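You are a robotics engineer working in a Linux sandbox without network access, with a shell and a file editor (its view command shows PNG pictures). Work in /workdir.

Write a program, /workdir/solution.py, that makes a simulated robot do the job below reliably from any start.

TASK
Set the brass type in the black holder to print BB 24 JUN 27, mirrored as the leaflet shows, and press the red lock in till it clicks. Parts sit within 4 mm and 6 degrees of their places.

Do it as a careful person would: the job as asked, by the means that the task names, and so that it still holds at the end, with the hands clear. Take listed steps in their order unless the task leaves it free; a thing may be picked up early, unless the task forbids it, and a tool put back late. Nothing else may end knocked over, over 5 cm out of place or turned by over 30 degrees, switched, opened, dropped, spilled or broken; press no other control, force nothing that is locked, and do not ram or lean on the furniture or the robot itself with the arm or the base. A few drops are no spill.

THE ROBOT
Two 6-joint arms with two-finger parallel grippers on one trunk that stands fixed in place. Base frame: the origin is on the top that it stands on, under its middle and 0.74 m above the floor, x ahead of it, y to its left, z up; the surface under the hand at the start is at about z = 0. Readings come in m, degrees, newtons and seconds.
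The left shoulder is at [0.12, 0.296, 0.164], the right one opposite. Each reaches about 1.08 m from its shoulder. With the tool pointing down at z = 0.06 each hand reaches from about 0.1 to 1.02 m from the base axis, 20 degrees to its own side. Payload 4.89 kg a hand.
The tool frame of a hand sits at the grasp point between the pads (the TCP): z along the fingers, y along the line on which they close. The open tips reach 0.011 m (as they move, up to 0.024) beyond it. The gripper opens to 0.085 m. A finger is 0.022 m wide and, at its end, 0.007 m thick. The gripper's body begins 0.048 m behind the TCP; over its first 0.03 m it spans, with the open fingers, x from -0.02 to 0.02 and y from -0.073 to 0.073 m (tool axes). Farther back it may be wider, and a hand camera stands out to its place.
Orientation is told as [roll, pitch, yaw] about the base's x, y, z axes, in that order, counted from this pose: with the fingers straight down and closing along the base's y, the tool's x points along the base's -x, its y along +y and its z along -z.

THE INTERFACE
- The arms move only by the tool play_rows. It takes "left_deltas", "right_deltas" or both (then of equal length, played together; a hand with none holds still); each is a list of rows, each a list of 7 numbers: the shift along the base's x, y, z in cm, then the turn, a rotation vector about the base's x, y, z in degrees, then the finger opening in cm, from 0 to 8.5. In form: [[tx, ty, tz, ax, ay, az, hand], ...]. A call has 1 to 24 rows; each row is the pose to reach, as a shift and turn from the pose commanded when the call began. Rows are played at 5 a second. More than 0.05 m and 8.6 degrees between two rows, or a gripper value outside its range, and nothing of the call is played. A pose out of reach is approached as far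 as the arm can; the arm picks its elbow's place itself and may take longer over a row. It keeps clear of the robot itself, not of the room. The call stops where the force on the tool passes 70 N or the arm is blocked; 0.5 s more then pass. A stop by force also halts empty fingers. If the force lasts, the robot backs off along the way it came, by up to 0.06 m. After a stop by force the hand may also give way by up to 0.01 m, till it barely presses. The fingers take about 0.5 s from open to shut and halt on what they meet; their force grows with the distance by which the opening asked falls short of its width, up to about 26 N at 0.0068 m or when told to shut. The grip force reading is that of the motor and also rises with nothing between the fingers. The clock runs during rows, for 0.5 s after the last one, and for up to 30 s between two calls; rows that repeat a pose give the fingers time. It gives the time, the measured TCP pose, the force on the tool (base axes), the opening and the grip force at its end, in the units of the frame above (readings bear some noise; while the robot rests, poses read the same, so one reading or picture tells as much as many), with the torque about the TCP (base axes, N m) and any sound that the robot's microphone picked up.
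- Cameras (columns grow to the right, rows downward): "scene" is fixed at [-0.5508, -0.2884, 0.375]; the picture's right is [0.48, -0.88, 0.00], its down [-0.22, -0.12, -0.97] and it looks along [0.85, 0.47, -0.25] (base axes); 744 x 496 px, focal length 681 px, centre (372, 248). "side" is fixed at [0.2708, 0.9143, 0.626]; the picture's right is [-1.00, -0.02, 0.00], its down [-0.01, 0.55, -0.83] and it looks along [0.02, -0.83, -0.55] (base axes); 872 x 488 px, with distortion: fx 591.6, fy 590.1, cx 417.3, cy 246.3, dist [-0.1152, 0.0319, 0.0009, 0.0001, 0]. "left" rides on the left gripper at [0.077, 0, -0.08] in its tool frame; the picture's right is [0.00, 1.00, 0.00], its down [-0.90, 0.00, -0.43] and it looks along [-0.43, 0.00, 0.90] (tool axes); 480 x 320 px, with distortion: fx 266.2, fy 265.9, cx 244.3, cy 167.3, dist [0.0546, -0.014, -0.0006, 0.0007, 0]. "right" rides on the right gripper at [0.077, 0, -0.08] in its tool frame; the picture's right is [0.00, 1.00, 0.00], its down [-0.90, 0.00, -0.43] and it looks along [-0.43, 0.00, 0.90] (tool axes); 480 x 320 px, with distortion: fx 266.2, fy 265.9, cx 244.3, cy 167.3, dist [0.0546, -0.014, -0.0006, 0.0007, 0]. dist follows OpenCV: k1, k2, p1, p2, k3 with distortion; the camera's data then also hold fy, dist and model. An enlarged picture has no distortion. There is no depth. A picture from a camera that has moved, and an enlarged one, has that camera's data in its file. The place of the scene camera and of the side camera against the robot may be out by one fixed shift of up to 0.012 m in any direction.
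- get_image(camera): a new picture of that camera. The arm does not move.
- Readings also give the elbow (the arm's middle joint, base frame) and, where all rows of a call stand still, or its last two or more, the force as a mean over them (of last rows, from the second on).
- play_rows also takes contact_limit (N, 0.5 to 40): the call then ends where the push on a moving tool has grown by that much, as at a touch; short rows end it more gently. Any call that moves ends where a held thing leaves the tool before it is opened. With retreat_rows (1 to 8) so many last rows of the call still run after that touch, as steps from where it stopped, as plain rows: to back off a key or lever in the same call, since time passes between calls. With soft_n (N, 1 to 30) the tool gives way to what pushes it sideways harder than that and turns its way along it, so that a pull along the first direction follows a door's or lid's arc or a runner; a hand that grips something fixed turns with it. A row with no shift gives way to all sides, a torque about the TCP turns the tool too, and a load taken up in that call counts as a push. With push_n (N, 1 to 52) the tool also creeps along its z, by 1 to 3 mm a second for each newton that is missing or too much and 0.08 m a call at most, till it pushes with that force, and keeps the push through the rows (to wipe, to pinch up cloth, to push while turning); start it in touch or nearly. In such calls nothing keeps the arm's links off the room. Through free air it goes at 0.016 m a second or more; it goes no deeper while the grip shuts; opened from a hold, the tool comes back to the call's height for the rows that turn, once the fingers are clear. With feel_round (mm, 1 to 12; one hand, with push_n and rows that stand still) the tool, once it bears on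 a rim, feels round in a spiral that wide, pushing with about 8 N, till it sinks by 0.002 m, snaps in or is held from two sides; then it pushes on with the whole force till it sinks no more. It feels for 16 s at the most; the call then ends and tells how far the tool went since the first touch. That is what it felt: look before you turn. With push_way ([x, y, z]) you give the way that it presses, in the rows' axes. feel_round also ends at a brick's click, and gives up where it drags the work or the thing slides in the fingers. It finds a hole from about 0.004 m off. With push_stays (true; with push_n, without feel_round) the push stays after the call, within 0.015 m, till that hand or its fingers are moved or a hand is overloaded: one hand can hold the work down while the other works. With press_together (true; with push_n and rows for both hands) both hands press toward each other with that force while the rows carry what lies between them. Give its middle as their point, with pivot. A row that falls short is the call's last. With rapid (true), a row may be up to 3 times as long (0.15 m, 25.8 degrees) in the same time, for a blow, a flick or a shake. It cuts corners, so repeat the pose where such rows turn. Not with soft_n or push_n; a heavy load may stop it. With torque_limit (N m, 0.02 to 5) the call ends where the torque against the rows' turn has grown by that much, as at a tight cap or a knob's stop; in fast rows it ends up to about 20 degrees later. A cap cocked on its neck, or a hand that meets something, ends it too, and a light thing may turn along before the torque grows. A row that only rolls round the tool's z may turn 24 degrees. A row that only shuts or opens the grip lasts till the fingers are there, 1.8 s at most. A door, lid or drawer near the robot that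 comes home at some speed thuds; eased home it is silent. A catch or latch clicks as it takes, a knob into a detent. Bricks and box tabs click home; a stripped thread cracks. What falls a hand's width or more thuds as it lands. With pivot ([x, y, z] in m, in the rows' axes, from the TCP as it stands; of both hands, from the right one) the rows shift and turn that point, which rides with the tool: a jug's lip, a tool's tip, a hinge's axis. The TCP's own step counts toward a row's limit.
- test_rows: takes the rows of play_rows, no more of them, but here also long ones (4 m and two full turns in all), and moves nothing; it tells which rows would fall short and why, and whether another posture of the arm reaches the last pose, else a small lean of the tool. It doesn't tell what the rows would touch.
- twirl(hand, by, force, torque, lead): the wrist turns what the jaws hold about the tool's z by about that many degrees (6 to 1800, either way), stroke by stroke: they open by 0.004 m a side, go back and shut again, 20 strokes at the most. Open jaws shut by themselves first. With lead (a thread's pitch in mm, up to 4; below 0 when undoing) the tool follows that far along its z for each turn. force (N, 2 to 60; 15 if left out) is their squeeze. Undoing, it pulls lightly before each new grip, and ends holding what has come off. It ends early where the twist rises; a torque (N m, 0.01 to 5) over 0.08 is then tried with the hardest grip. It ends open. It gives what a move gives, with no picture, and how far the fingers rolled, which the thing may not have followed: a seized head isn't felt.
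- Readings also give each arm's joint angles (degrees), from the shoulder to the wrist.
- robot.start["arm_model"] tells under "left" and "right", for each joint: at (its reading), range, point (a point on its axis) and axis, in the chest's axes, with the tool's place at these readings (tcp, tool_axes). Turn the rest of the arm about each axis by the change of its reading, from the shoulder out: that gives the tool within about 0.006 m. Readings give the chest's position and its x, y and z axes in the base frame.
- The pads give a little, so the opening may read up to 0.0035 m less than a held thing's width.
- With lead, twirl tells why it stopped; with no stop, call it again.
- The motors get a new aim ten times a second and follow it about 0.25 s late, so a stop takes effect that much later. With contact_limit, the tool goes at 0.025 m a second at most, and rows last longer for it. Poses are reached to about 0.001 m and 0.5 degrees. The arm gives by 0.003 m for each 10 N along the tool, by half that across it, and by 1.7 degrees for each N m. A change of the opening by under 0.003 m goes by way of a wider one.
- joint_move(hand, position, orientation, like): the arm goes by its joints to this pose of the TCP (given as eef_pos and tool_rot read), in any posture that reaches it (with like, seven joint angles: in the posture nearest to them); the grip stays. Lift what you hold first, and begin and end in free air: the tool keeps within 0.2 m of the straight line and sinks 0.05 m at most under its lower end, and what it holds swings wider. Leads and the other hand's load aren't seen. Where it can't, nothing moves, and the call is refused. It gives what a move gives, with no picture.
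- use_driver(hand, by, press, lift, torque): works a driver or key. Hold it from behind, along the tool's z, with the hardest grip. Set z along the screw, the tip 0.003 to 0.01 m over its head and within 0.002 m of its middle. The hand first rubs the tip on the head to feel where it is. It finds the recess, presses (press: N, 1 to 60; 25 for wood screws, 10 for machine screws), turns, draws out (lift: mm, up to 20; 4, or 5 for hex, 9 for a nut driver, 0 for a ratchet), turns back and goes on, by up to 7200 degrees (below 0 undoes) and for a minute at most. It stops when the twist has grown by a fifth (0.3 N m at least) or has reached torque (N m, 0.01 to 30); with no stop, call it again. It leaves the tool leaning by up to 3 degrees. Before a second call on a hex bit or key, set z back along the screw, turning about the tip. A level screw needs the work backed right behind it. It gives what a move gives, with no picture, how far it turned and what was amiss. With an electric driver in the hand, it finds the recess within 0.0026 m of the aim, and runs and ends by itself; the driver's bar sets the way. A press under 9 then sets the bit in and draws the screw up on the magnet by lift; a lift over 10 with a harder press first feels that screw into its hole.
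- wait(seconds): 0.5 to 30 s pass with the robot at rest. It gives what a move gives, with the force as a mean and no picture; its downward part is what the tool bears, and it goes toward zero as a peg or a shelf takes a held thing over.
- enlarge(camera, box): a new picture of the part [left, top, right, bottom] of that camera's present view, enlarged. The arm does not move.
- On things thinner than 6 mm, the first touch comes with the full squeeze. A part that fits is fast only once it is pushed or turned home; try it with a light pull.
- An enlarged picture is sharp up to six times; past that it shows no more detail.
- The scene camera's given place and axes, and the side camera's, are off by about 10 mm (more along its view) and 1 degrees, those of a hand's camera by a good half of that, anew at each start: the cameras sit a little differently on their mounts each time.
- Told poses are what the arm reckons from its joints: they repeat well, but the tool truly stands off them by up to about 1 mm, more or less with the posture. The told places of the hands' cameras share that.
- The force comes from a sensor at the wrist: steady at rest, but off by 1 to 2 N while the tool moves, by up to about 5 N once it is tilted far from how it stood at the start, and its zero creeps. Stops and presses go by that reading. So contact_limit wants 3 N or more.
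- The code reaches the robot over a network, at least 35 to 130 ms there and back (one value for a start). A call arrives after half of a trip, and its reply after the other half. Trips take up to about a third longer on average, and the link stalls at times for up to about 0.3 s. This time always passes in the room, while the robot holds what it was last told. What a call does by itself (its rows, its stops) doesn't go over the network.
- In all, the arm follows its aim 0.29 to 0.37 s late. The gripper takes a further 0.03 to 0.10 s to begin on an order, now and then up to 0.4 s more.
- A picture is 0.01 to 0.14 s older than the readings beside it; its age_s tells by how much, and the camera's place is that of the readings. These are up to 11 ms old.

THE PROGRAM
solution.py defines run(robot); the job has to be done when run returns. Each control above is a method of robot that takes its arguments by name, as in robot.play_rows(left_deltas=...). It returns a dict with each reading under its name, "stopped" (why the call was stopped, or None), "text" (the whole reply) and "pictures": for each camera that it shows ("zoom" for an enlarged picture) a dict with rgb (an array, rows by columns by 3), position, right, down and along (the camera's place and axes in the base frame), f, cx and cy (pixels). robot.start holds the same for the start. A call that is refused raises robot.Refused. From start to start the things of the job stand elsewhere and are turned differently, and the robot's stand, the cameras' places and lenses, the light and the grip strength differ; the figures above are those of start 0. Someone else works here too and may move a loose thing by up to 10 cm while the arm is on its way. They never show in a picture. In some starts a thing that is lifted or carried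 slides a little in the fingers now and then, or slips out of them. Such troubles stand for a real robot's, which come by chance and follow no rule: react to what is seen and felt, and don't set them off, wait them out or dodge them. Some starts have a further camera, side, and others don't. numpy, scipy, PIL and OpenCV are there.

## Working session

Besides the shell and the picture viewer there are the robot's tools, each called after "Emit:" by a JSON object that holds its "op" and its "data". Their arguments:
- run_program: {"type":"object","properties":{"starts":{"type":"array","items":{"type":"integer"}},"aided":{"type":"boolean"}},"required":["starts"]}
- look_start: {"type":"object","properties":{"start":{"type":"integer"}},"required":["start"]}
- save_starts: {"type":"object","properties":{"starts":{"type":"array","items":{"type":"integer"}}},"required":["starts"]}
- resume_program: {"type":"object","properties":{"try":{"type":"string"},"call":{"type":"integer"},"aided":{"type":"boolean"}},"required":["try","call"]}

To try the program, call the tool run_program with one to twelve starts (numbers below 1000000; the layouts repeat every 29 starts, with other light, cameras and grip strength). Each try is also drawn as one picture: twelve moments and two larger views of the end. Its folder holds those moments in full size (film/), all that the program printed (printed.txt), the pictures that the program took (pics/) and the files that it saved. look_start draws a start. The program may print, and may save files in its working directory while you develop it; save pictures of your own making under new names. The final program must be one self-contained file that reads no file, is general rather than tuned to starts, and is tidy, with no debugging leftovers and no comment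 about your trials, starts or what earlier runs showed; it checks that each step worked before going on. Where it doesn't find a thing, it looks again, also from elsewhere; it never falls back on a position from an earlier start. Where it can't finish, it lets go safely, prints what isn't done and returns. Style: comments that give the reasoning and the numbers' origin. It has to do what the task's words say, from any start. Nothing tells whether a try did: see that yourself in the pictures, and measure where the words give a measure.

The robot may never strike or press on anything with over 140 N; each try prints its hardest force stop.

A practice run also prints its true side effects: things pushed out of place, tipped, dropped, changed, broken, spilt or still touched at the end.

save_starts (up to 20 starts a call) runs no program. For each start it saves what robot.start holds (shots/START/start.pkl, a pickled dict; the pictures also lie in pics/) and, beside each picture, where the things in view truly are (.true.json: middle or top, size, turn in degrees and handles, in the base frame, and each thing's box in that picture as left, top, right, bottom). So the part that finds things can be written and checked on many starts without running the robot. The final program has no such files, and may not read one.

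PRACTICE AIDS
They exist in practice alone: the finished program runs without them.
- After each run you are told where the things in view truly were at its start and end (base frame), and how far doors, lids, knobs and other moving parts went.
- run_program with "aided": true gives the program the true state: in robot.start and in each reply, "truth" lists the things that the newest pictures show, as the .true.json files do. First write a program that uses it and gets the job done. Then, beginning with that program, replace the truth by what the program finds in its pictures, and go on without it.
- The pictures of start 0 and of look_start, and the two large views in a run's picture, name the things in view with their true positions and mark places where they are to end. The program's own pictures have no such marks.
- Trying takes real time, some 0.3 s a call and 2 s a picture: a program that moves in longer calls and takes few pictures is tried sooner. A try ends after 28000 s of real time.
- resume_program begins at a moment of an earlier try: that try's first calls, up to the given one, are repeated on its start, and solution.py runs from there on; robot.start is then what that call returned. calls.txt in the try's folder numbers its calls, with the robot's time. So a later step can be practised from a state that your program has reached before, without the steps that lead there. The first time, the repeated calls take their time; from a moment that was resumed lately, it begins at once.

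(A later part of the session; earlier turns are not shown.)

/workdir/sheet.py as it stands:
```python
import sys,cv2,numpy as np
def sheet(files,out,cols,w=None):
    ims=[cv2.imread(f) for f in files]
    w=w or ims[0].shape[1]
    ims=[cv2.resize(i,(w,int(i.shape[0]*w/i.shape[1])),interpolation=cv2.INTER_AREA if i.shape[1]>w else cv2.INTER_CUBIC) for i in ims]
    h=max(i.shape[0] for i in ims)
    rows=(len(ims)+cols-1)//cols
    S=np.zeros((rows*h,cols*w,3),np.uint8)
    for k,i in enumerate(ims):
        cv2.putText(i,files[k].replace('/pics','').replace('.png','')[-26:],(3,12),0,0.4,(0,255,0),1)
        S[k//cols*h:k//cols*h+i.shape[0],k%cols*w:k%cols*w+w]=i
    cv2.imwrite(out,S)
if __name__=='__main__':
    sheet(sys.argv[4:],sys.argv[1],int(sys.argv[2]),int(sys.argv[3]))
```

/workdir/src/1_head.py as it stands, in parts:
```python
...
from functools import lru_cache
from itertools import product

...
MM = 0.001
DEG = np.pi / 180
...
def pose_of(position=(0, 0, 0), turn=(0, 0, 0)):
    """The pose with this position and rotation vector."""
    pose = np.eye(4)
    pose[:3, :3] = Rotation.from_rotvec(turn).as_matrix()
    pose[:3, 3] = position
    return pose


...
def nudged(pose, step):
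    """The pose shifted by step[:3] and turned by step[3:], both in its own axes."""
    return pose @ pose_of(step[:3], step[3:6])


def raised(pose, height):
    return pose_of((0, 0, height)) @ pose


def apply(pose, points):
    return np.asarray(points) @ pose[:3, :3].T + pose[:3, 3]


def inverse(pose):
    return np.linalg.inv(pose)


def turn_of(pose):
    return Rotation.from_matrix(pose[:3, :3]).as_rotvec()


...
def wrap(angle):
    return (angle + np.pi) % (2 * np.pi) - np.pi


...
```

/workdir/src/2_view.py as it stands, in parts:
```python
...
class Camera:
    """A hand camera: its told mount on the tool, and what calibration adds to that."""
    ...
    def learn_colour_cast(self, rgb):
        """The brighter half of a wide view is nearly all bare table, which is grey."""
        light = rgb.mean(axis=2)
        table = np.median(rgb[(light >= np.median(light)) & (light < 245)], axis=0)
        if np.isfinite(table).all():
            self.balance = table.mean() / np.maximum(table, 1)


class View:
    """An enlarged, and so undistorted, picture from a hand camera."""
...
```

View /tmp/b.png

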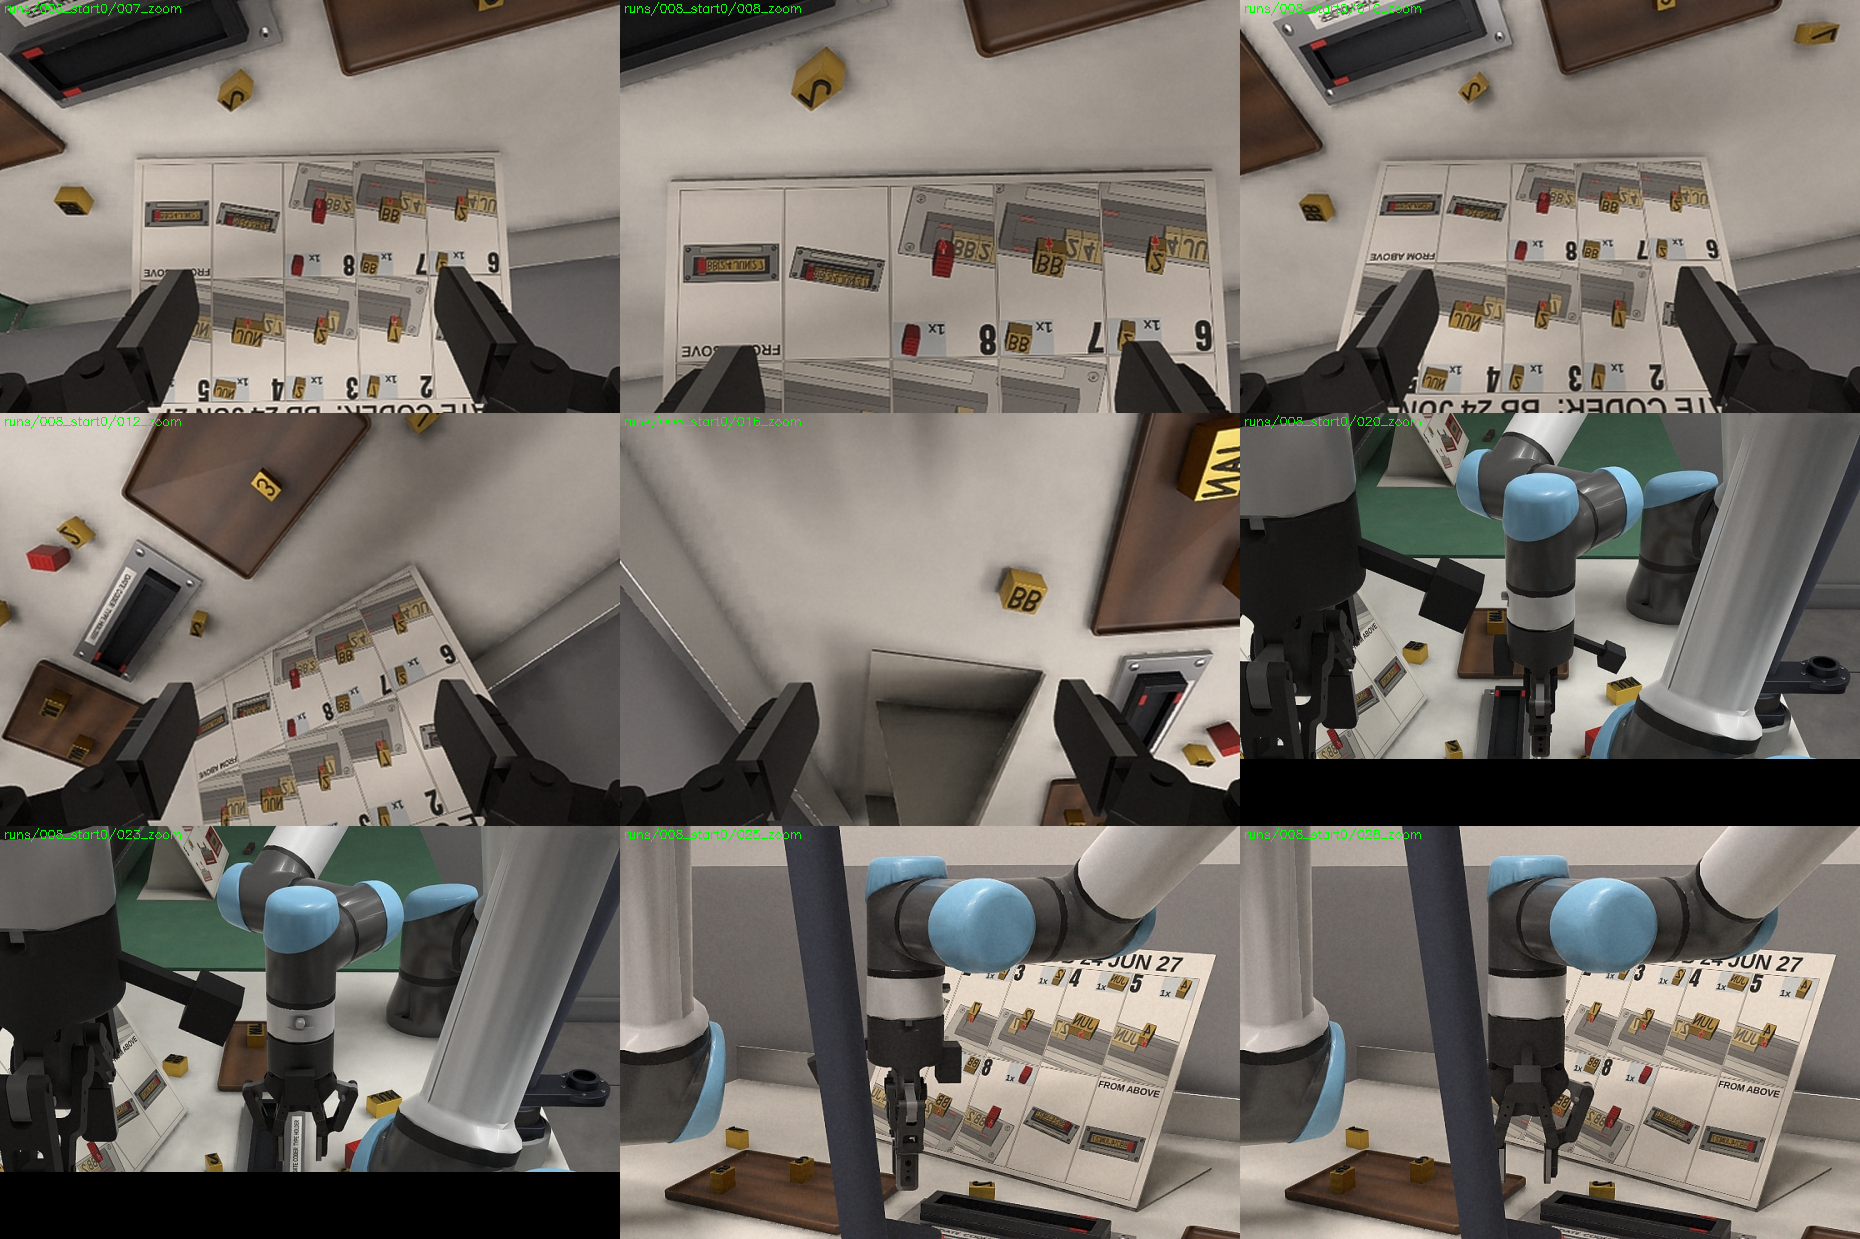

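```bash
cd /workdir && cat > src/4_arm.py <<'E'


# ---------------------------------------------------------------------------------------
# An arm
# ---------------------------------------------------------------------------------------

ROW_SHIFT, ROW_TURN = 0.04, 8 * DEG     # a little under the most that one row may do
ROWS_A_CALL = 20                        # keeps the turn of a call under half a round
WIDE = 0.085                            # fully open, the fingers hide least of the picture
DOWN = np.diag([-1.0, 1.0, -1.0, 1.0])  # the tool's axes at roll, pitch and yaw zero
WRIST, WRIST_OFFSET = 0.242, 0.134      # arm model: behind the TCP, beside the arm's plane


class Trouble(Exception):
    """A step did not work; the text says what was seen or felt."""


def tool_at(position, yaw=0.0, pitch=0.0, roll=0.0):
    turn = Rotation.from_euler("xyz", [roll, pitch, yaw]).as_rotvec()
    return pose_of(position, turn) @ DOWN


class Arm:
    """One arm with its gripper and its camera."""

    def __init__(self, robot, name):
        self.robot, self.name, self.reading = robot, name, robot.start
        self.side = 1 if name == "left" else -1
        self.foot = np.array(robot.start["arm_model"][name]["point"][0][:2])
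        self.camera = Camera(robot.start["pictures"][name], self.pose)
        # Rows count from the commanded pose. Joint friction leaves the measured pose some
        # 0.3 mm off it, so the commanded one is kept here.
        self.aim, self.grip = self.pose, WIDE

    @property
    def pose(self):
        roll, pitch, yaw = np.array(self.reading[self.name + "_tool_rot"]) * DEG
        return tool_at(self.reading[self.name + "_eef_pos"], yaw, pitch, roll)

    @property
    def opening(self):
        return self.reading[self.name + "_opening"]

    @property
    def force(self):
        return np.array(self.reading[self.name + "_wrist_force"])

    def heading(self, pose):
        """The yaw at which the last joint would stand in the middle of its range."""
        x, y = apply(pose, (0, 0, -WRIST))[:2] - self.foot
        return np.arctan2(y, x) + self.side * np.arcsin(min(WRIST_OFFSET / np.hypot(x, y), 1))

    def coordinates(self, pose):
        """Position, yaw, pitch and roll, with the yaw counted as the last joint winds."""
        roll, pitch, yaw = Rotation.from_matrix((pose @ DOWN)[:3, :3]).as_euler("xyz")
        heading = self.heading(pose)
        return np.array([*pose[:3, 3], heading + wrap(yaw - heading), pitch, roll])

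    def path(self, way, shift=ROW_SHIFT, turn=ROW_TURN):
        """Poses in even steps along a way, without its first one."""
        poses = []
        for a, b in pairwise(map(self.coordinates, way)):
            turned = np.hypot(b[3] - a[3], b[4] - a[4]) + abs(b[5] - a[5])
            count = int(np.ceil(max(np.linalg.norm((b - a)[:3]) / shift, turned / turn)))
            poses += [tool_at(c[:3], *c[3:]) for c in np.linspace(a, b, count + 1)[1:]]
        return poses or [way[-1]]

    def rows(self, poses):
        rows = [[*(pose[:3, 3] - self.aim[:3, 3]) * 100, *turn_of(pose @ self.aim.T) / DEG,
                 self.grip * 100] for pose in poses]
        return {self.name + "_deltas": np.array(rows).tolist()}

    def reaches(self, way):
        """Whether the arm can follow this way from where it is without meeting the robot."""
        poses = self.path([self.aim, *way], shift=1.0, turn=90 * DEG)
        if any(abs(self.coordinates(pose)[3] - self.heading(pose)) > 168 * DEG for pose in way):
            return False   # the last joint ends at 175 degrees
        try:
            return "every row is in reach" in self.robot.test_rows(**self.rows(poses))["text"]
        except self.robot.Refused:
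            return False

    def play(self, poses, **options):
        """Pass through these poses, a row each. Says whether the last one was reached."""
        for first in range(0, len(poses), ROWS_A_CALL):
            batch = poses[first:first + ROWS_A_CALL]
            self.reading = self.robot.play_rows(**self.rows(batch), **options)
            stopped = bool(self.reading["stopped"])
            self.aim = batch[-1].copy()
            if stopped or "push_n" in options:
                self.aim[2, 3] = self.pose[2, 3]   # such stops come on the way down
            off = inverse(self.aim) @ self.pose
            astray = np.linalg.norm(off[:3, 3]) > 2 * MM or np.linalg.norm(turn_of(off)) > 1.5 * DEG
            # A tenth of each small miss is taken over, so that the kept pose cannot drift.
            self.aim = self.pose if astray else nudged(self.aim, 0.1 * np.r_[off[:3, 3], turn_of(off)])
            if stopped or astray:
                return False
        return True

    def move(self, *way, shift=ROW_SHIFT):
        """Follow a way through free air."""
        if not self.play(self.path([self.aim, *way], shift)):
            raise Trouble(f"the {self.name} arm stopped short: {self.reading['stopped']}")

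    def feel(self, goal, shift, force=4.0):
        """Move to the goal unless something is touched. Says whether the goal was reached."""
        return self.play(self.path([self.aim, goal], shift), contact_limit=force)

    def set_grip(self, opening):
        self.grip = opening
        self.play([self.aim] * 4)   # the fingers may take 0.4 s to begin and 0.5 s to move

    def look(self, points=None):
        """A picture of all that the camera sees, or enlarged round these points."""
        camera, size = self.camera, self.camera.size
        middle, zoom = size / 2, 1.0
        if points is not None:
            seen = apply(inverse(nudged(self.pose @ camera.mount, camera.error)), points)
            pixels = seen[:, :2] / np.maximum(seen[:, 2:], 0.01) * camera.f + camera.centre
            low, high = np.clip([pixels.min(axis=0), pixels.max(axis=0)], 0, size)
            middle = (low + high) / 2
            zoom = np.clip(np.min(size / np.maximum(high - low, 1)), 1, 6)
        corner = np.clip(middle - size / zoom / 2, 0, size - size / zoom)
        box = [*corner, *np.minimum(corner + size / zoom, size)]
        picture = self.robot.enlarge(camera=self.name, box=list(map(float, box)))["pictures"]["zoom"]
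        if points is None:
            camera.learn_colour_cast(picture["rgb"])
        return View(picture, camera, self.opening)
E
sed -i 's/from itertools import product/from itertools import pairwise, product/' src/1_head.py
cat > dev/rec.py <<'E'


# ---- development only: record all calls ----
import pickle as _pk, time as _tm, traceback as _tb
class _Rec:
    def __init__(s, r): s._r=r; s.start=r.start; s.Refused=r.Refused; s.log=[]; s.t=0.
    def __getattr__(s, n):
        f=getattr(s._r,n)
        def g(**k):
            try: out=f(**k)
            except s._r.Refused as e:
                print('REFUSED',n,e); s.log.append((n,k,('refused',str(e)))); raise
            o=dict(out)
            if o.get('pictures'):
                o['pictures']={c:dict(p,rgb=cv2.imencode('.png',p['rgb'])[1]) for c,p in o['pictures'].items()}
            s.log.append((n,k,o)); s.t=out.get('time',s.t)
            if n=='play_rows' and 'heard' in out['text']: print('   [',len(s.log),[l for l in out['text'].split('\n') if 'heard' in l],']')
            return out
        return g
_run=run
def run(robot):
    global REC
    REC=r=_Rec(robot); t=_tm.process_time()
    try: _run(r)
    except Exception: print(_tb.format_exc())
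    finally:
        st=dict(r.start); st['pictures']={k:v for k,v in st['pictures'].items() if k in('left','right')}
        _pk.dump((st,r.log),open('log.pkl','wb')); print('calls',len(r.log),'cpu',round(_tm.process_time()-t,1),'time',r.t)
E
cat > /tmp/exp.py <<'E'

def run(robot):
    A={n:Arm(robot,n) for n in('left','right')}
    for a in A.values():
        a.move(raised(a.aim,max(0,0.36-a.aim[2,3])))
    for me,other in(('right','left'),('left','right')):
        a,o=A[me],A[other]
        o.move(tool_at((0.38,o.side*0.56,0.36)))
        s=a.side
        for x,y,z,yaw,p in [(0.28,0,0.38,0,0),(0.28,0,0.36,0,-18),(0.30,s*0.24,0.36,0,0),(0.32,s*.18,0.33,0,30),(0.28,0,0.33,0,28),(0.32,-s*.18,0.33,0,30),(0.30,-s*0.24,0.36,0,0)]:
            g=tool_at((x,y,z),yaw*DEG,p*DEG)
            if a.reaches([g]):
                a.move(g); a.look()
            else: print('no',me,x,y,z,p,robot.log[-1][2]['text'])
E
cat src/1_head.py src/2_view.py src/4_arm.py /tmp/exp.py dev/rec.py > solution.py; python3 -c "import solution"
```

```text
(no output)
```

Emit:
{"op": "run_program", "data": {"starts": [0,1,4,7,9,11,12,13,17,24,26,28], "aided": true}}

```text
start 0: the program ran to its end; ended at 4 s after 3 calls; force stops 0; side effects: none; picture: runs/009_start0/film.png
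truly, at the start (base frame, m): figure seven type slug middle [0.443, 0.42, 0.013], turned -11.0 degrees; figure two type slug middle [0.393, 0.058, 0.013], turned 21.0 degrees; june type slug middle [0.161, -0.105, 0.013], turned 28.0 degrees; figure four type slug middle [0.066, 0.122, 0.013], turned 112.0 degrees; figure two type slug middle [0.219, 0.083, 0.013], turned -107.0 degrees; best before type slug middle [0.481, -0.217, 0.013], turned -19.0 degrees; type lock middle [0.205, 0.035, 0.017], turned -59.0 degrees; leaflet middle [0.595, 0.078, 0.133], turned -106.0 degrees; july type slug middle [0.29, -0.225, 0.018], turned -88.0 degrees; figure five type slug middle [0.29, 0.335, 0.018], turned -88.0 degrees; figure three type slug middle [0.36, 0.27, 0.018], turned -92.0 degrees; word tray middle [0.325, -0.27, 0.006], turned -90.0 degrees; january type slug middle [0.36, -0.315, 0.018], turned -87.0 degrees; figure tray middle [0.325, 0.27, 0.006], turned -90.0 degrees
truly, at the end (base frame, m): figure seven type slug middle [0.443, 0.42, 0.013], turned -11.0 degrees; figure two type slug middle [0.393, 0.058, 0.013], turned 21.0 degrees; june type slug middle [0.161, -0.105, 0.013], turned 28.0 degrees; figure four type slug middle [0.066, 0.122, 0.013], turned 112.0 degrees; figure two type slug middle [0.219, 0.083, 0.013], turned -107.0 degrees; best before type slug middle [0.481, -0.217, 0.013], turned -19.0 degrees; type lock middle [0.205, 0.035, 0.017], turned -59.0 degrees; leaflet middle [0.595, 0.078, 0.133], turned -106.0 degrees; figure five type slug middle [0.29, 0.335, 0.018], turned -88.0 degrees; july type slug middle [0.29, -0.225, 0.018], turned -88.0 degrees; figure three type slug middle [0.36, 0.27, 0.018], turned -92.0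 degrees
Traceback (most recent call last):
  File "solution.py", line 594, in run
    try: _run(r)
         ~~~~^^^
  File "solution.py", line 564, in run
    o.move(tool_at((0.38,o.side*0.56,0.36)))
    ~~~~~~^^^^^^^^^^^^^^^^^^^^^^^^^^^^^^^^^^
  File "solution.py", line 531, in move
    raise Trouble(f"the {self.name} arm stopped short: {self.reading['stopped']}")
<run_path>.Trouble: the left arm stopped short: None

calls 3 cpu 0.0 time 3.6

start 1: the program ran to its end; ended at 6 s after 3 calls; force stops 0; side effects: none; picture: runs/009_start1/film.png
truly, at the start (base frame, m): figure seven type slug middle [0.371, -0.13, 0.013], turned -165.0 degrees; figure two type slug middle [0.14, 0.105, 0.013], turned 155.0 degrees; june type slug middle [0.109, -0.048, 0.013], turned 132.0 degrees; figure four type slug middle [0.083, 0.117, 0.013], turned -155.0 degrees; figure two type slug middle [0.365, 0.002, 0.013], turned 76.0 degrees; best before type slug middle [0.358, -0.073, 0.013], turned -122.0 degrees; type lock middle [0.074, -0.115, 0.017], turned 1.0 degrees; leaflet middle [0.511, 0.065, 0.133], turned -93.0 degrees; january type slug middle [0.31, -0.365, 0.018], turned -87.0 degrees; figure three type slug middle [0.31, 0.22, 0.018], turned -92.0 degrees; word tray middle [0.275, -0.32, 0.006], turned -90.0 degrees
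truly, at the end (base frame, m): figure seven type slug middle [0.371, -0.13, 0.013], turned -165.0 degrees; figure two type slug middle [0.14, 0.105, 0.013], turned 155.0 degrees; june type slug middle [0.109, -0.048, 0.013], turned 132.0 degrees; figure four type slug middle [0.083, 0.117, 0.013], turned -155.0 degrees; figure two type slug middle [0.365, 0.002, 0.013], turned 76.0 degrees; best before type slug middle [0.358, -0.073, 0.013], turned -122.0 degrees; type lock middle [0.074, -0.115, 0.017], turned 1.0 degrees; january type slug middle [0.31, -0.365, 0.018], turned -87.0 degrees
Traceback (most recent call last):
  File "solution.py", line 594, in run
    try: _run(r)
         ~~~~^^^
  File "solution.py", line 564, in run
    o.move(tool_at((0.38,o.side*0.56,0.36)))
    ~~~~~~^^^^^^^^^^^^^^^^^^^^^^^^^^^^^^^^^^
  File "solution.py", line 531, in move
    raise Trouble(f"the {self.name} arm stopped short: {self.reading['stopped']}")
<run_path>.Trouble: the left arm stopped short: None

calls 3 cpu 0.0 time 6.3

start 4: the program ran to its end; ended at 6 s after 3 calls; force stops 0; side effects: none; picture: runs/009_start4/film.png
truly, at the start (base frame, m): figure seven type slug middle [0.338, 0.103, 0.013], turned -142.0 degrees; figure two type slug middle [0.385, 0.206, 0.018], turned -54.0 degrees; june type slug middle [0.187, -0.069, 0.013], turned -83.0 degrees; figure four type slug middle [0.397, 0.06, 0.013], turned 131.0 degrees; figure two type slug middle [0.083, -0.044, 0.013], turned -96.0 degrees; best before type slug middle [0.094, -0.174, 0.013], turned -117.0 degrees; type lock middle [0.137, -0.027, 0.017], turned 22.0 degrees; leaflet middle [0.555, -0.109, 0.133], turned -97.0 degrees; figure three type slug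 middle [0.364, 0.253, 0.018], turned -93.0 degrees; figure tray middle [0.329, 0.254, 0.006], turned -91.0 degrees; figure five type slug middle [0.296, 0.32, 0.018], turned -89.0 degrees; january type slug middle [0.36, -0.365, 0.018], turned -87.0 degrees
truly, at the end (base frame, m): figure seven type slug middle [0.338, 0.103, 0.013], turned -142.0 degrees; figure two type slug middle [0.385, 0.206, 0.018], turned -54.0 degrees; june type slug middle [0.187, -0.069, 0.013], turned -83.0 degrees; figure four type slug middle [0.397, 0.06, 0.013], turned 131.0 degrees; figure two type slug middle [0.083, -0.044, 0.013], turned -96.0 degrees; best before type slug middle [0.094, -0.174, 0.013], turned -117.0 degrees; type lock middle [0.137, -0.027, 0.017], turned 22.0 degrees; leaflet middle [0.555, -0.109, 0.133], turned -97.0 degrees; figure five type slug middle [0.296, 0.32, 0.018], turned -89.0 degrees
Traceback (most recent call last):
  File "solution.py", line 594, in run
    try: _run(r)
         ~~~~^^^
  File "solution.py", line 564, in run
    o.move(tool_at((0.38,o.side*0.56,0.36)))
    ~~~~~~^^^^^^^^^^^^^^^^^^^^^^^^^^^^^^^^^^
  File "solution.py", line 531, in move
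    raise Trouble(f"the {self.name} arm stopped short: {self.reading['stopped']}")
<run_path>.Trouble: the left arm stopped short: None

calls 3 cpu 0.0 time 5.5

start 7: the program ran to its end; ended at 6 s after 3 calls; force stops 0; side effects: none; picture: runs/009_start7/film.png
truly, at the start (base frame, m): figure seven type slug middle [0.22, -0.093, 0.013], turned -74.0 degrees; figure two type slug middle [0.485, 0.383, 0.013], turned -132.0 degrees; june type slug middle [0.107, -0.069, 0.013], turned -72.0 degrees; figure four type slug middle [0.157, -0.026, 0.013], turned -9.0 degrees; figure two type slug middle [0.422, -0.054, 0.013], turned -117.0 degrees; best before type slug middle [0.245, -0.357, 0.013], turned 151.0 degrees; type lock middle [0.422, 0.047, 0.017], turned -132.0 degrees; leaflet middle [0.596, 0.103, 0.133], turned -78.0 degrees; january type slug middle [0.386, -0.329, 0.018], turned -67.0 degrees; figure three type slug middle [0.36, 0.27, 0.018], turned -92.0 degrees; word tray middle [0.338, -0.299, 0.006], turned -70.0 degrees; figure tray middle [0.325, 0.27, 0.006], turned -90.0 degrees; july type slug middle [0.289, -0.269, 0.018], turned -68.0 degrees; figure five type slug middle [0.29, 0.335, 0.018], turned -88.0 degrees
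truly, at the end (base frame, m): figure seven type slug middle [0.22, -0.093, 0.013], turned -74.0 degrees; figure two type slug middle [0.485, 0.383, 0.013], turned -132.0 degrees; june type slug middle [0.107, -0.069, 0.013], turned -72.0 degrees; figure four type slug middle [0.157, -0.026, 0.013], turned -9.0 degrees; figure two type slug middle [0.422, -0.054, 0.013], turned -117.0 degrees; best before type slug middle [0.245, -0.357, 0.013], turned 151.0 degrees; type lock middle [0.422, 0.047, 0.017], turned -132.0 degrees; january type slug middle [0.386, -0.329, 0.018], turned -67.0 degrees; word tray middle [0.338, -0.299, 0.006], turned -70.0 degrees; july type slug middle [0.289, -0.269, 0.018], turned -68.0 degrees; figure five type slug middle [0.29, 0.335, 0.018], turned -88.0 degrees; figure three type slug middle [0.36, 0.27, 0.018], turned -92.0 degrees
Traceback (most recent call last):
  File "solution.py", line 594, in run
    try: _run(r)
         ~~~~^^^
  File "solution.py", line 564, in run
    o.move(tool_at((0.38,o.side*0.56,0.36)))
    ~~~~~~^^^^^^^^^^^^^^^^^^^^^^^^^^^^^^^^^^
  File "solution.py", line 531, in move
    raise Trouble(f"the {self.name} arm stopped short: {self.reading['stopped']}")
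<run_path>.Trouble: the left arm stopped short: None

calls 3 cpu 0.0 time 5.8

start 9: the program ran to its end; ended at 1 s after 1 calls; force stops 0; side effects: none; picture: runs/009_start9/film.png
truly, at the start (base frame, m): figure seven type slug middle [0.43, 0.213, 0.013], turned 103.0 degrees; figure two type slug middle [0.269, 0.368, 0.018], turned -131.0 degrees; june type slug middle [0.039, -0.136, 0.013], turned 45.0 degrees; figure four type slug middle [0.064, 0.108, 0.013], turned -171.0 degrees; figure two type slug middle [0.164, 0.084, 0.013], turned 108.0 degrees; best before type slug middle [0.433, -0.121, 0.013], turned -40.0 degrees; type lock middle [0.132, -0.064, 0.017], turned 107.0 degrees; leaflet middle [0.595, 0.017, 0.133], turned -89.0 degrees; figure three type slug middle [0.267, 0.316, 0.018], turned -92.0 degrees; figure tray middle [0.232, 0.316, 0.006], turned -90.0 degrees; figure five type slug middle [0.197, 0.381, 0.018], turned -88.0 degrees; january type slug middle [0.31, -0.315, 0.018], turned -87.0 degrees; word tray middle [0.275, -0.27, 0.006], turned -90.0 degrees; july type slug middle [0.24, -0.225, 0.018], turned -88.0 degrees
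truly, at the end (base frame, m): figure seven type slug middle [0.43, 0.213, 0.013], turned 103.0 degrees; figure two type slug middle [0.269, 0.368, 0.018], turned -131.0 degrees; june type slug middle [0.039, -0.136, 0.013], turned 45.0 degrees; figure four type slug middle [0.064, 0.108, 0.013], turned -171.0 degrees; figure two type slug middle [0.164, 0.084, 0.013], turned 108.0 degrees; best before type slug middle [0.433, -0.121, 0.013], turned -40.0 degrees; type lock middle [0.132, -0.064, 0.017], turned 107.0 degrees; leaflet middle [0.595, 0.017, 0.133], turned -89.0 degrees; figure three type slug middle [0.267, 0.316, 0.018], turned -92.0 degrees; january type slug middle [0.31, -0.315, 0.018], turned -87.0 degrees; word tray middle [0.275, -0.27, 0.006], turned -90.0 degrees; july type slug middle [0.24, -0.225, 0.018], turned -88.0 degrees; figure tray middle [0.232, 0.316, 0.006], turned -90.0 degrees
Traceback (most recent call last):
  File "solution.py", line 594, in run
    try: _run(r)
         ~~~~^^^
  File "solution.py", line 561, in run
    a.move(raised(a.aim,max(0,0.36-a.aim[2,3])))
    ~~~~~~^^^^^^^^^^^^^^^^^^^^^^^^^^^^^^^^^^^^^^
  File "solution.py", line 531, in move
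    raise Trouble(f"the {self.name} arm stopped short: {self.reading['stopped']}")
<run_path>.Trouble: the left arm stopped short: None

calls 1 cpu 0.0 time 1.3

start 11: the program ran to its end; ended at 4 s after 3 calls; force stops 0; side effects: none; picture: runs/009_start11/film.png
truly, at the start (base frame, m): figure seven type slug middle [0.241, 0.09, 0.013], turned -92.0 degrees; figure two type slug middle [0.223, 0.221, 0.013], turned 102.0 degrees; june type slug middle [0.18, -0.17, 0.013], turned 175.0 degrees; figure four type slug middle [0.452, 0.238, 0.013], turned 45.0 degrees; figure two type slug middle [0.138, 0.178, 0.013], turned 7.0 degrees; best before type slug middle [0.384, -0.003, 0.013], turned -78.0 degrees; type lock middle [0.095, 0.071, 0.017], turned -173.0 degrees; leaflet middle [0.603, 0.174, 0.133], turned -94.0 degrees; figure three type slug middle [0.36, 0.37, 0.018], turned -92.0 degrees; july type slug middle [0.29, -0.125, 0.018], turned -88.0 degrees; january type slug middle [0.36, -0.215, 0.018], turned -87.0 degrees; figure tray middle [0.325, 0.37, 0.006], turned -90.0 degrees; word tray middle [0.325, -0.17, 0.006], turned -90.0 degrees; figure five type slug middle [0.29, 0.435, 0.018], turned -88.0 degrees
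truly, at the end (base frame, m): figure seven type slug middle [0.241, 0.09, 0.013], turned -92.0 degrees; figure two type slug middle [0.223, 0.221, 0.013], turned 102.0 degrees; june type slug middle [0.18, -0.17, 0.013], turned 175.0 degrees; figure four type slug middle [0.452, 0.238, 0.013], turned 45.0 degrees; figure two type slug middle [0.138, 0.178, 0.013], turned 7.0 degrees; best before type slug middle [0.384, -0.003, 0.013], turned -78.0 degrees; type lock middle [0.095, 0.071, 0.017], turned -173.0 degrees; leaflet middle [0.603, 0.174, 0.133], turned -94.0 degrees; figure five type slug middle [0.29, 0.435, 0.018], turned -88.0 degrees; figure three type slug middle [0.36, 0.37, 0.018], turned -92.0 degrees; july type slug middle [0.29, -0.125, 0.018], turned -88.0 degrees; january type slug middle [0.36, -0.215, 0.018], turned -87.0 degrees; figure tray middle [0.325, 0.37, 0.006], turned -90.0 degrees; word tray middle [0.325, -0.17, 0.006], turned -90.0 degrees
Traceback (most recent call last):
  File "solution.py", line 594, in run
    try: _run(r)
         ~~~~^^^
  File "solution.py", line 564, in run
    o.move(tool_at((0.38,o.side*0.56,0.36)))
    ~~~~~~^^^^^^^^^^^^^^^^^^^^^^^^^^^^^^^^^^
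  File "solution.py", line 531, in move
    raise Trouble(f"the {self.name} arm stopped short: {self.reading['stopped']}")
<run_path>.Trouble: the left arm stopped short: None

calls 3 cpu 0.0 time 4.3

start 12: the program ran to its end; ended at 6 s after 3 calls; force stops 0; side effects: none; picture: runs/009_start12/film.png
truly, at the start (base frame, m): figure seven type slug middle [0.17, -0.11, 0.013], turned 129.0 degrees; figure two type slug middle [0.242, 0.243, 0.018], turned 45.0 degrees; june type slug middle [0.083, -0.217, 0.013], turned 151.0 degrees; figure four type slug middle [0.3, 0.151, 0.018], turned -79.0 degrees; figure two type slug middle [0.449, 0.118, 0.013], turned -176.0 degrees; best before type slug middle [0.453, -0.107, 0.013], turned -23.0 degrees; type lock middle [0.451, -0.015, 0.017], turned -62.0 degrees; leaflet middle [0.613, 0.058, 0.133], turned -98.0 degrees; january type slug middle [0.36, -0.315, 0.018], turned -87.0 degrees; figure three type slug middle [0.319, 0.244, 0.018], turned -113.0 degrees; word tray middle [0.325, -0.27, 0.006], turned -90.0 degrees
truly, at the end (base frame, m): figure seven type slug middle [0.17, -0.11, 0.013], turned 129.0 degrees; figure two type slug middle [0.242, 0.243, 0.018], turned 45.0 degrees; june type slug middle [0.083, -0.217, 0.013], turned 151.0 degrees; figure four type slug middle [0.3, 0.151, 0.018], turned -79.0 degrees; figure two type slug middle [0.449, 0.118, 0.013], turned -176.0 degrees; best before type slug middle [0.453, -0.107, 0.013], turned -23.0 degrees; type lock middle [0.451, -0.015, 0.017], turned -62.0 degrees; figure five type slug middle [0.276, 0.33, 0.018], turned -109.0 degrees
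Traceback (most recent call last):
  File "solution.py", line 594, in run
    try: _run(r)
         ~~~~^^^
  File "solution.py", line 564, in run
    o.move(tool_at((0.38,o.side*0.56,0.36)))
    ~~~~~~^^^^^^^^^^^^^^^^^^^^^^^^^^^^^^^^^^
  File "solution.py", line 531, in move
    raise Trouble(f"the {self.name} arm stopped short: {self.reading['stopped']}")
<run_path>.Trouble: the left arm stopped short: None

calls 3 cpu 0.0 time 5.8

start 13: the program ran to its end; ended at 5 s after 3 calls; force stops 0; side effects: none; picture: runs/009_start13/film.png
truly, at the start (base frame, m): figure seven type slug middle [0.131, 0.119, 0.013], turned -14.0 degrees; figure two type slug middle [0.434, 0.071, 0.013], turned -160.0 degrees; june type slug middle [0.44, -0.049, 0.013], turned -81.0 degrees; figure four type slug middle [0.131, 0.034, 0.013], turned -152.0 degrees; figure two type slug middle [0.383, -0.067, 0.013], turned 8.0 degrees; best before type slug middle [0.198, -0.068, 0.013], turned -141.0 degrees; type lock middle [0.435, 0.001, 0.017], turned 88.0 degrees; leaflet middle [0.584, -0.075, 0.133], turned -93.0 degrees; figure three type slug middle [0.36, 0.27, 0.018], turned -92.0 degrees; figure tray middle [0.325, 0.27, 0.006], turned -90.0 degrees; figure five type slug middle [0.29, 0.335, 0.018], turned -88.0 degrees; january type slug middle [0.36, -0.315, 0.018], turned -87.0 degrees; word tray middle [0.325, -0.27, 0.006], turned -90.0 degrees; july type slug middle [0.29, -0.225, 0.018], turned -88.0 degrees
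truly, at the end (base frame, m): figure seven type slug middle [0.131, 0.119, 0.013], turned -14.0 degrees; figure two type slug middle [0.434, 0.071, 0.013], turned -160.0 degrees; june type slug middle [0.44, -0.049, 0.013], turned -81.0 degrees; figure four type slug middle [0.131, 0.034, 0.013], turned -152.0 degrees; figure two type slug middle [0.383, -0.067, 0.013], turned 8.0 degrees; best before type slug middle [0.198, -0.068, 0.013], turned -141.0 degrees; type lock middle [0.435, 0.001, 0.017], turned 88.0 degrees; leaflet middle [0.584, -0.075, 0.133], turned -93.0 degrees; figure five type slug middle [0.29, 0.335, 0.018], turned -88.0 degrees; january type slug middle [0.36, -0.315, 0.018], turned -87.0 degrees; figure three type slug middle [0.36, 0.27, 0.018], turned -92.0 degrees
Traceback (most recent call last):
  File "solution.py", line 594, in run
    try: _run(r)
         ~~~~^^^
  File "solution.py", line 564, in run
    o.move(tool_at((0.38,o.side*0.56,0.36)))
    ~~~~~~^^^^^^^^^^^^^^^^^^^^^^^^^^^^^^^^^^
  File "solution.py", line 531, in move
    raise Trouble(f"the {self.name} arm stopped short: {self.reading['stopped']}")
<run_path>.Trouble: the left arm stopped short: None

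calls 3 cpu 0.0 time 5.2

start 17: the program ran to its end; ended at 4 s after 3 calls; force stops 0; side effects: none; picture: runs/009_start17/film.png
truly, at the start (base frame, m): figure seven type slug middle [0.147, 0.062, 0.013], turned -173.0 degrees; figure two type slug middle [0.468, 0.154, 0.013], turned 22.0 degrees; june type slug middle [0.09, -0.23, 0.013], turned 96.0 degrees; figure four type slug middle [0.556, 0.354, 0.013], turned 172.0 degrees; figure two type slug middle [0.226, 0.114, 0.013], turned 164.0 degrees; best before type slug middle [0.389, -0.055, 0.018], turned -104.0 degrees; type lock middle [0.416, 0.2, 0.017], turned -165.0 degrees; leaflet middle [0.607, 0.103, 0.133], turned -93.0 degrees; january type slug middle [0.401, -0.189, 0.018], turned -91.0 degrees; word tray middle [0.369, -0.142, 0.006], turned -94.0 degrees; july type slug middle [0.337, -0.095, 0.018], turned -92.0 degrees; figure three type slug middle [0.36, 0.37, 0.018], turned -92.0 degrees
truly, at the end (base frame, m): figure seven type slug middle [0.147, 0.062, 0.013], turned -173.0 degrees; figure two type slug middle [0.468, 0.154, 0.013], turned 22.0 degrees; june type slug middle [0.09, -0.23, 0.013], turned 96.0 degrees; figure four type slug middle [0.556, 0.354, 0.013], turned 172.0 degrees; figure two type slug middle [0.226, 0.114, 0.013], turned 164.0 degrees; best before type slug middle [0.389, -0.055, 0.018], turned -104.0 degrees; type lock middle [0.416, 0.2, 0.017], turned -165.0 degrees; leaflet middle [0.607, 0.103, 0.133], turned -93.0 degrees; figure five type slug middle [0.29, 0.435, 0.018], turned -88.0 degrees; january type slug middle [0.401, -0.189, 0.018], turned -91.0 degrees; figure three type slug middle [0.36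, 0.37, 0.018], turned -92.0 degrees; word tray middle [0.369, -0.142, 0.006], turned -94.0 degrees; july type slug middle [0.337, -0.095, 0.018], turned -92.0 degrees; figure tray middle [0.325, 0.37, 0.006], turned -90.0 degrees
Traceback (most recent call last):
  File "solution.py", line 594, in run
    try: _run(r)
         ~~~~^^^
  File "solution.py", line 564, in run
    o.move(tool_at((0.38,o.side*0.56,0.36)))
    ~~~~~~^^^^^^^^^^^^^^^^^^^^^^^^^^^^^^^^^^
  File "solution.py", line 531, in move
    raise Trouble(f"the {self.name} arm stopped short: {self.reading['stopped']}")
<run_path>.Trouble: the left arm stopped short: None

calls 3 cpu 0.0 time 4.0

start 24: the program ran to its end; ended at 5 s after 3 calls; force stops 0; side effects: none; picture: runs/009_start24/film.png
truly, at the start (base frame, m): figure seven type slug middle [0.173, 0.145, 0.013], turned -30.0 degrees; figure two type slug middle [0.198, 0.297, 0.018], turned 148.0 degrees; june type slug middle [0.396, -0.243, 0.018], turned 111.0 degrees; figure four type slug middle [0.35, 0.324, 0.018], turned 52.0 degrees; figure two type slug middle [0.441, 0.22, 0.013], turned 106.0 degrees; best before type slug middle [0.154, -0.296, 0.013], turned 1.0 degrees; type lock middle [0.229, 0.076, 0.017], turned -91.0 degrees; leaflet middle [0.617, 0.078, 0.133], turned -82.0 degrees; figure three type slug middle [0.311, 0.303, 0.018], turned -115.0 degrees; figure tray middle [0.279, 0.317, 0.006], turned -113.0 degrees; january type slug middle [0.386, -0.322, 0.018], turned -77.0 degrees; figure five type slug middle [0.272, 0.391, 0.018], turned -111.0 degrees; word tray middle [0.344, -0.284, 0.006], turned -80.0 degrees; july type slug middle [0.302, -0.246, 0.018], turned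 -78.0 degrees
truly, at the end (base frame, m): figure seven type slug middle [0.173, 0.145, 0.013], turned -30.0 degrees; figure two type slug middle [0.198, 0.297, 0.018], turned 148.0 degrees; june type slug middle [0.396, -0.243, 0.018], turned 111.0 degrees; figure four type slug middle [0.35, 0.324, 0.018], turned 52.0 degrees; figure two type slug middle [0.441, 0.22, 0.013], turned 106.0 degrees; best before type slug middle [0.154, -0.296, 0.013], turned 1.0 degrees; type lock middle [0.229, 0.076, 0.017], turned -91.0 degrees; leaflet middle [0.617, 0.078, 0.133], turned -82.0 degrees; figure five type slug middle [0.272, 0.391, 0.018], turned -111.0 degrees; figure three type slug middle [0.311, 0.303, 0.018], turned -115.0 degrees; january type slug middle [0.386, -0.322, 0.018], turned -77.0 degrees; figure tray middle [0.279, 0.317, 0.006], turned -113.0 degrees
Traceback (most recent call last):
  File "solution.py", line 594, in run
    try: _run(r)
         ~~~~^^^
  File "solution.py", line 564, in run
    o.move(tool_at((0.38,o.side*0.56,0.36)))
    ~~~~~~^^^^^^^^^^^^^^^^^^^^^^^^^^^^^^^^^^
  File "solution.py", line 531, in move
    raise Trouble(f"the {self.name} arm stopped short: {self.reading['stopped']}")
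<run_path>.Trouble: the left arm stopped short: None

calls 3 cpu 0.0 time 5.1

start 26: the program ran to its end; ended at 4 s after 3 calls; force stops 0; side effects: none; picture: runs/009_start26/film.png
truly, at the start (base frame, m): figure seven type slug middle [0.394, 0.308, 0.013], turned -133.0 degrees; figure two type slug middle [0.4, 0.464, 0.013], turned 25.0 degrees; june type slug middle [0.133, -0.17, 0.013], turned 29.0 degrees; figure four type slug middle [0.292, 0.384, 0.018], turned -135.0 degrees; figure two type slug middle [0.388, 0.112, 0.013], turned -149.0 degrees; best before type slug middle [0.107, -0.232, 0.013], turned -149.0 degrees; type lock middle [0.198, -0.06, 0.017], turned 136.0 degrees; leaflet middle [0.54, 0.134, 0.133], turned -89.0 degrees; figure three type slug middle [0.286, 0.289, 0.018], turned -100.0 degrees; figure tray middle [0.252, 0.294, 0.006], turned -98.0 degrees; figure five type slug middle [0.225, 0.363, 0.018], turned -96.0 degrees; january type slug middle [0.31, -0.265, 0.018], turned -87.0 degrees; word tray middle [0.275, -0.22, 0.006], turned -90.0 degrees; july type slug middle [0.24, -0.175, 0.018], turned -88.0 degrees
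truly, at the end (base frame, m): figure seven type slug middle [0.394, 0.308, 0.013], turned -133.0 degrees; figure two type slug middle [0.4, 0.464, 0.013], turned 25.0 degrees; june type slug middle [0.133, -0.17, 0.013], turned 29.0 degrees; figure four type slug middle [0.292, 0.384, 0.018], turned -135.0 degrees; figure two type slug middle [0.388, 0.112, 0.013], turned -149.0 degrees; best before type slug middle [0.107, -0.232, 0.013], turned -149.0 degrees; type lock middle [0.198, -0.06, 0.017], turned 136.0 degrees; leaflet middle [0.54, 0.134, 0.133], turned -89.0 degrees; figure five type slug middle [0.225, 0.363, 0.018], turned -96.0 degrees; january type slug middle [0.31, -0.265, 0.018], turned -87.0 degrees; figure three type slug middle [0.286, 0.289, 0.018], turned -100.0 degrees
Traceback (most recent call last):
  File "solution.py", line 594, in run
    try: _run(r)
         ~~~~^^^
  File "solution.py", line 564, in run
    o.move(tool_at((0.38,o.side*0.56,0.36)))
    ~~~~~~^^^^^^^^^^^^^^^^^^^^^^^^^^^^^^^^^^
  File "solution.py", line 531, in move
    raise Trouble(f"the {self.name} arm stopped short: {self.reading['stopped']}")
<run_path>.Trouble: the left arm stopped short: None

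calls 3 cpu 0.0 time 4.4

start 28: the program ran to its end; ended at 6 s after 3 calls; force stops 0; side effects: none; picture: runs/009_start28/film.png
truly, at the start (base frame, m): figure seven type slug middle [0.04, -0.21, 0.013], turned -66.0 degrees; figure two type slug middle [0.11, 0.072, 0.013], turned -23.0 degrees; june type slug middle [0.328, -0.077, 0.013], turned 118.0 degrees; figure four type slug middle [0.28, 0.116, 0.018], turned -138.0 degrees; figure two type slug middle [0.288, 0.017, 0.013], turned 136.0 degrees; best before type slug middle [0.297, -0.158, 0.013], turned -93.0 degrees; type lock middle [0.348, -0.233, 0.017], turned 62.0 degrees; leaflet middle [0.506, 0.036, 0.133], turned -100.0 degrees; january type slug middle [0.26, -0.365, 0.018], turned -87.0 degrees; word tray middle [0.225, -0.32, 0.006], turned -90.0 degrees; july type slug middle [0.19, -0.275, 0.018], turned -88.0 degrees
truly, at the end (base frame, m): figure seven type slug middle [0.04, -0.21, 0.013], turned -66.0 degrees; figure two type slug middle [0.11, 0.072, 0.013], turned -23.0 degrees; june type slug middle [0.328, -0.077, 0.013], turned 118.0 degrees; figure four type slug middle [0.28, 0.116, 0.018], turned -138.0 degrees; figure two type slug middle [0.288, 0.017, 0.013], turned 136.0 degrees; best before type slug middle [0.297, -0.158, 0.013], turned -93.0 degrees; type lock middle [0.348, -0.233, 0.017], turned 62.0 degrees; january type slug middle [0.26, -0.365, 0.018], turned -87.0 degrees; word tray middle [0.225, -0.32, 0.006], turned -90.0 degrees
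Traceback (most recent call last):
  File "solution.py", line 594, in run
    try: _run(r)
         ~~~~^^^
  File "solution.py", line 564, in run
    o.move(tool_at((0.38,o.side*0.56,0.36)))
    ~~~~~~^^^^^^^^^^^^^^^^^^^^^^^^^^^^^^^^^^
  File "solution.py", line 531, in move
    raise Trouble(f"the {self.name} arm stopped short: {self.reading['stopped']}")
<run_path>.Trouble: the left arm stopped short: None

calls 3 cpu 0.0 time 5.6
```

```bash
cd /workdir && cat > dev/lg.py <<'E'
import pickle,cv2,numpy as np,glob,json
def load(path):
    st,log=pickle.load(open(path+'/log.pkl','rb'))
    for n,k,o in log:
        if isinstance(o,dict) and o.get('pictures'):
            for p in o['pictures'].values(): p['rgb']=cv2.imdecode(p['rgb'],1)
    return st,log
E
python3 - <<'E'
import sys;sys.path.insert(0,'dev')
from lg import *
for s in (0,1,9,12):
    st,log=load(f'runs/009_start{s}');aim={h:np.array(st[h+'_eef_pos']) for h in('left','right')}
    for n,k,o in log:
        h=list(k)[0].split('_')[0];r=k[h+'_deltas'];aim[h]=aim[h]+np.array(r[-1][:3])/100
        print(s,h,len(r),np.round(r[0],1),((o[h+'_eef_pos']-aim[h])*1000).round(1),o[h+'_tool_rot'],o['time'])
E
```

```text
0 left 1 [ 0.   0.   1.3  0.1 -0.1 -0.   8.5] [-0.3  0.2  0.1] [-0.1, 0.1, 0.0] 0.9
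0 right 2 [ 0.   0.   3.8 -0.  -0.4 -0.   8.5] [-0.4  0.1 -0.5] [-0.2, -0.9, 0.0] 2.1
0 left 4 [-2.4  2.2 -0.  -0.2 -0.2  0.5  8.5] [-0.3 -0.1 -0.2] [-0.6, -0.9, 1.8] 3.6
1 left 3 [ 0.   0.   3.3  0.1 -0.5  0.   8.5] [-0.3 -0.5  0.3] [0.1, -1.3, 0.0] 1.4
1 right 2 [ 0.   0.   2.4 -0.2 -0.3  0.   8.5] [-0.2  0.  -0.2] [-0.1, -0.5, 0.0] 2.5
1 left 15 [-1.8  3.3 -0.  -0.3 -0.1  0.5  8.5] [-0.7 -0.6  0.4] [-4.3, -3.5, 8.2] 6.3
9 left 3 [ 0.   0.   3.4  0.3 -0.4 -0.   8.5] [-0.2  0.1  0.6] [0.8, -0.9, -0.1] 1.3
12 left 1 [ 0.   0.   2.   0.1 -0.3 -0.   8.5] [ 0.2 -0.1  0.1] [-0.1, -0.1, -0.1] 0.9
12 right 3 [ 0.   0.   2.8 -0.2 -0.4 -0.   8.5] [-0.3  0.   0.2] [-0.6, -1.0, 0.1] 2.3
12 left 13 [-1.3  3.5 -0.  -0.3 -0.1  0.5  8.5] [-0.6 -0.1 -0.3] [-3.8, -1.4, 6.3] 5.8
```

```bash
cd /workdir && rm -rf runs/009_* && python3 - <<'E'
s=open('src/4_arm.py').read()
s=s.replace('''        rows = [[*(pose[:3, 3] - self.aim[:3, 3]) * 100, *turn_of(pose @ self.aim.T) / DEG,
                 self.grip * 100] for pose in poses]''','''        rows = [[*(pose - self.aim)[:3, 3] * 100, *turn_of(pose @ inverse(self.aim)) / DEG,
                 self.grip * 100] for pose in poses]''')
open('src/4_arm.py','w').write(s)
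E
cat src/1_head.py src/2_view.py src/4_arm.py /tmp/exp.py dev/rec.py > solution.py
```

```text
(no output)
```

Emit:
{"op": "run_program", "data": {"starts": [4], "aided": true}}

```text
start 4: the program ran to its end; ended at 41 s after 47 calls; force stops 0; side effects: none; picture: runs/010_start4/film.png
truly, at the start (base frame, m): figure seven type slug middle [0.338, 0.103, 0.013], turned -142.0 degrees; figure two type slug middle [0.385, 0.206, 0.018], turned -54.0 degrees; june type slug middle [0.187, -0.069, 0.013], turned -83.0 degrees; figure four type slug middle [0.397, 0.06, 0.013], turned 131.0 degrees; figure two type slug middle [0.083, -0.044, 0.013], turned -96.0 degrees; best before type slug middle [0.094, -0.174, 0.013], turned -117.0 degrees; type lock middle [0.137, -0.027, 0.017], turned 22.0 degrees; leaflet middle [0.555, -0.109, 0.133], turned -97.0 degrees; figure three type slug middle [0.364, 0.253, 0.018], turned -93.0 degrees; figure tray middle [0.329, 0.254, 0.006], turned -91.0 degrees; figure five type slug middle [0.296, 0.32, 0.018], turned -89.0 degrees; january type slug middle [0.36, -0.365, 0.018], turned -87.0 degrees
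truly, at the end (base frame, m): figure seven type slug middle [0.338, 0.103, 0.013], turned -142.0 degrees; figure two type slug middle [0.385, 0.206, 0.018], turned -54.0 degrees; june type slug middle [0.187, -0.069, 0.013], turned -83.0 degrees; figure four type slug middle [0.397, 0.06, 0.013], turned 131.0 degrees; figure two type slug middle [0.083, -0.044, 0.013], turned -96.0 degrees; best before type slug middle [0.094, -0.174, 0.013], turned -117.0 degrees; type lock middle [0.137, -0.027, 0.017], turned 22.0 degrees; july type slug middle [0.29, -0.275, 0.018], turned -88.0 degrees; word tray middle [0.325, -0.32, 0.006], turned -90.0 degrees; january type slug middle [0.36, -0.365, 0.018], turned -87.0 degrees; leaflet middle [0.555, -0.109, 0.133], turned -97.0 degrees
calls 47 cpu 0.3 time 40.7
```

```bash
cd /workdir && python3 sheet.py /tmp/b.png 4 480 runs/010_start4/pics/*zoom.png
```

```text
(no output)
```

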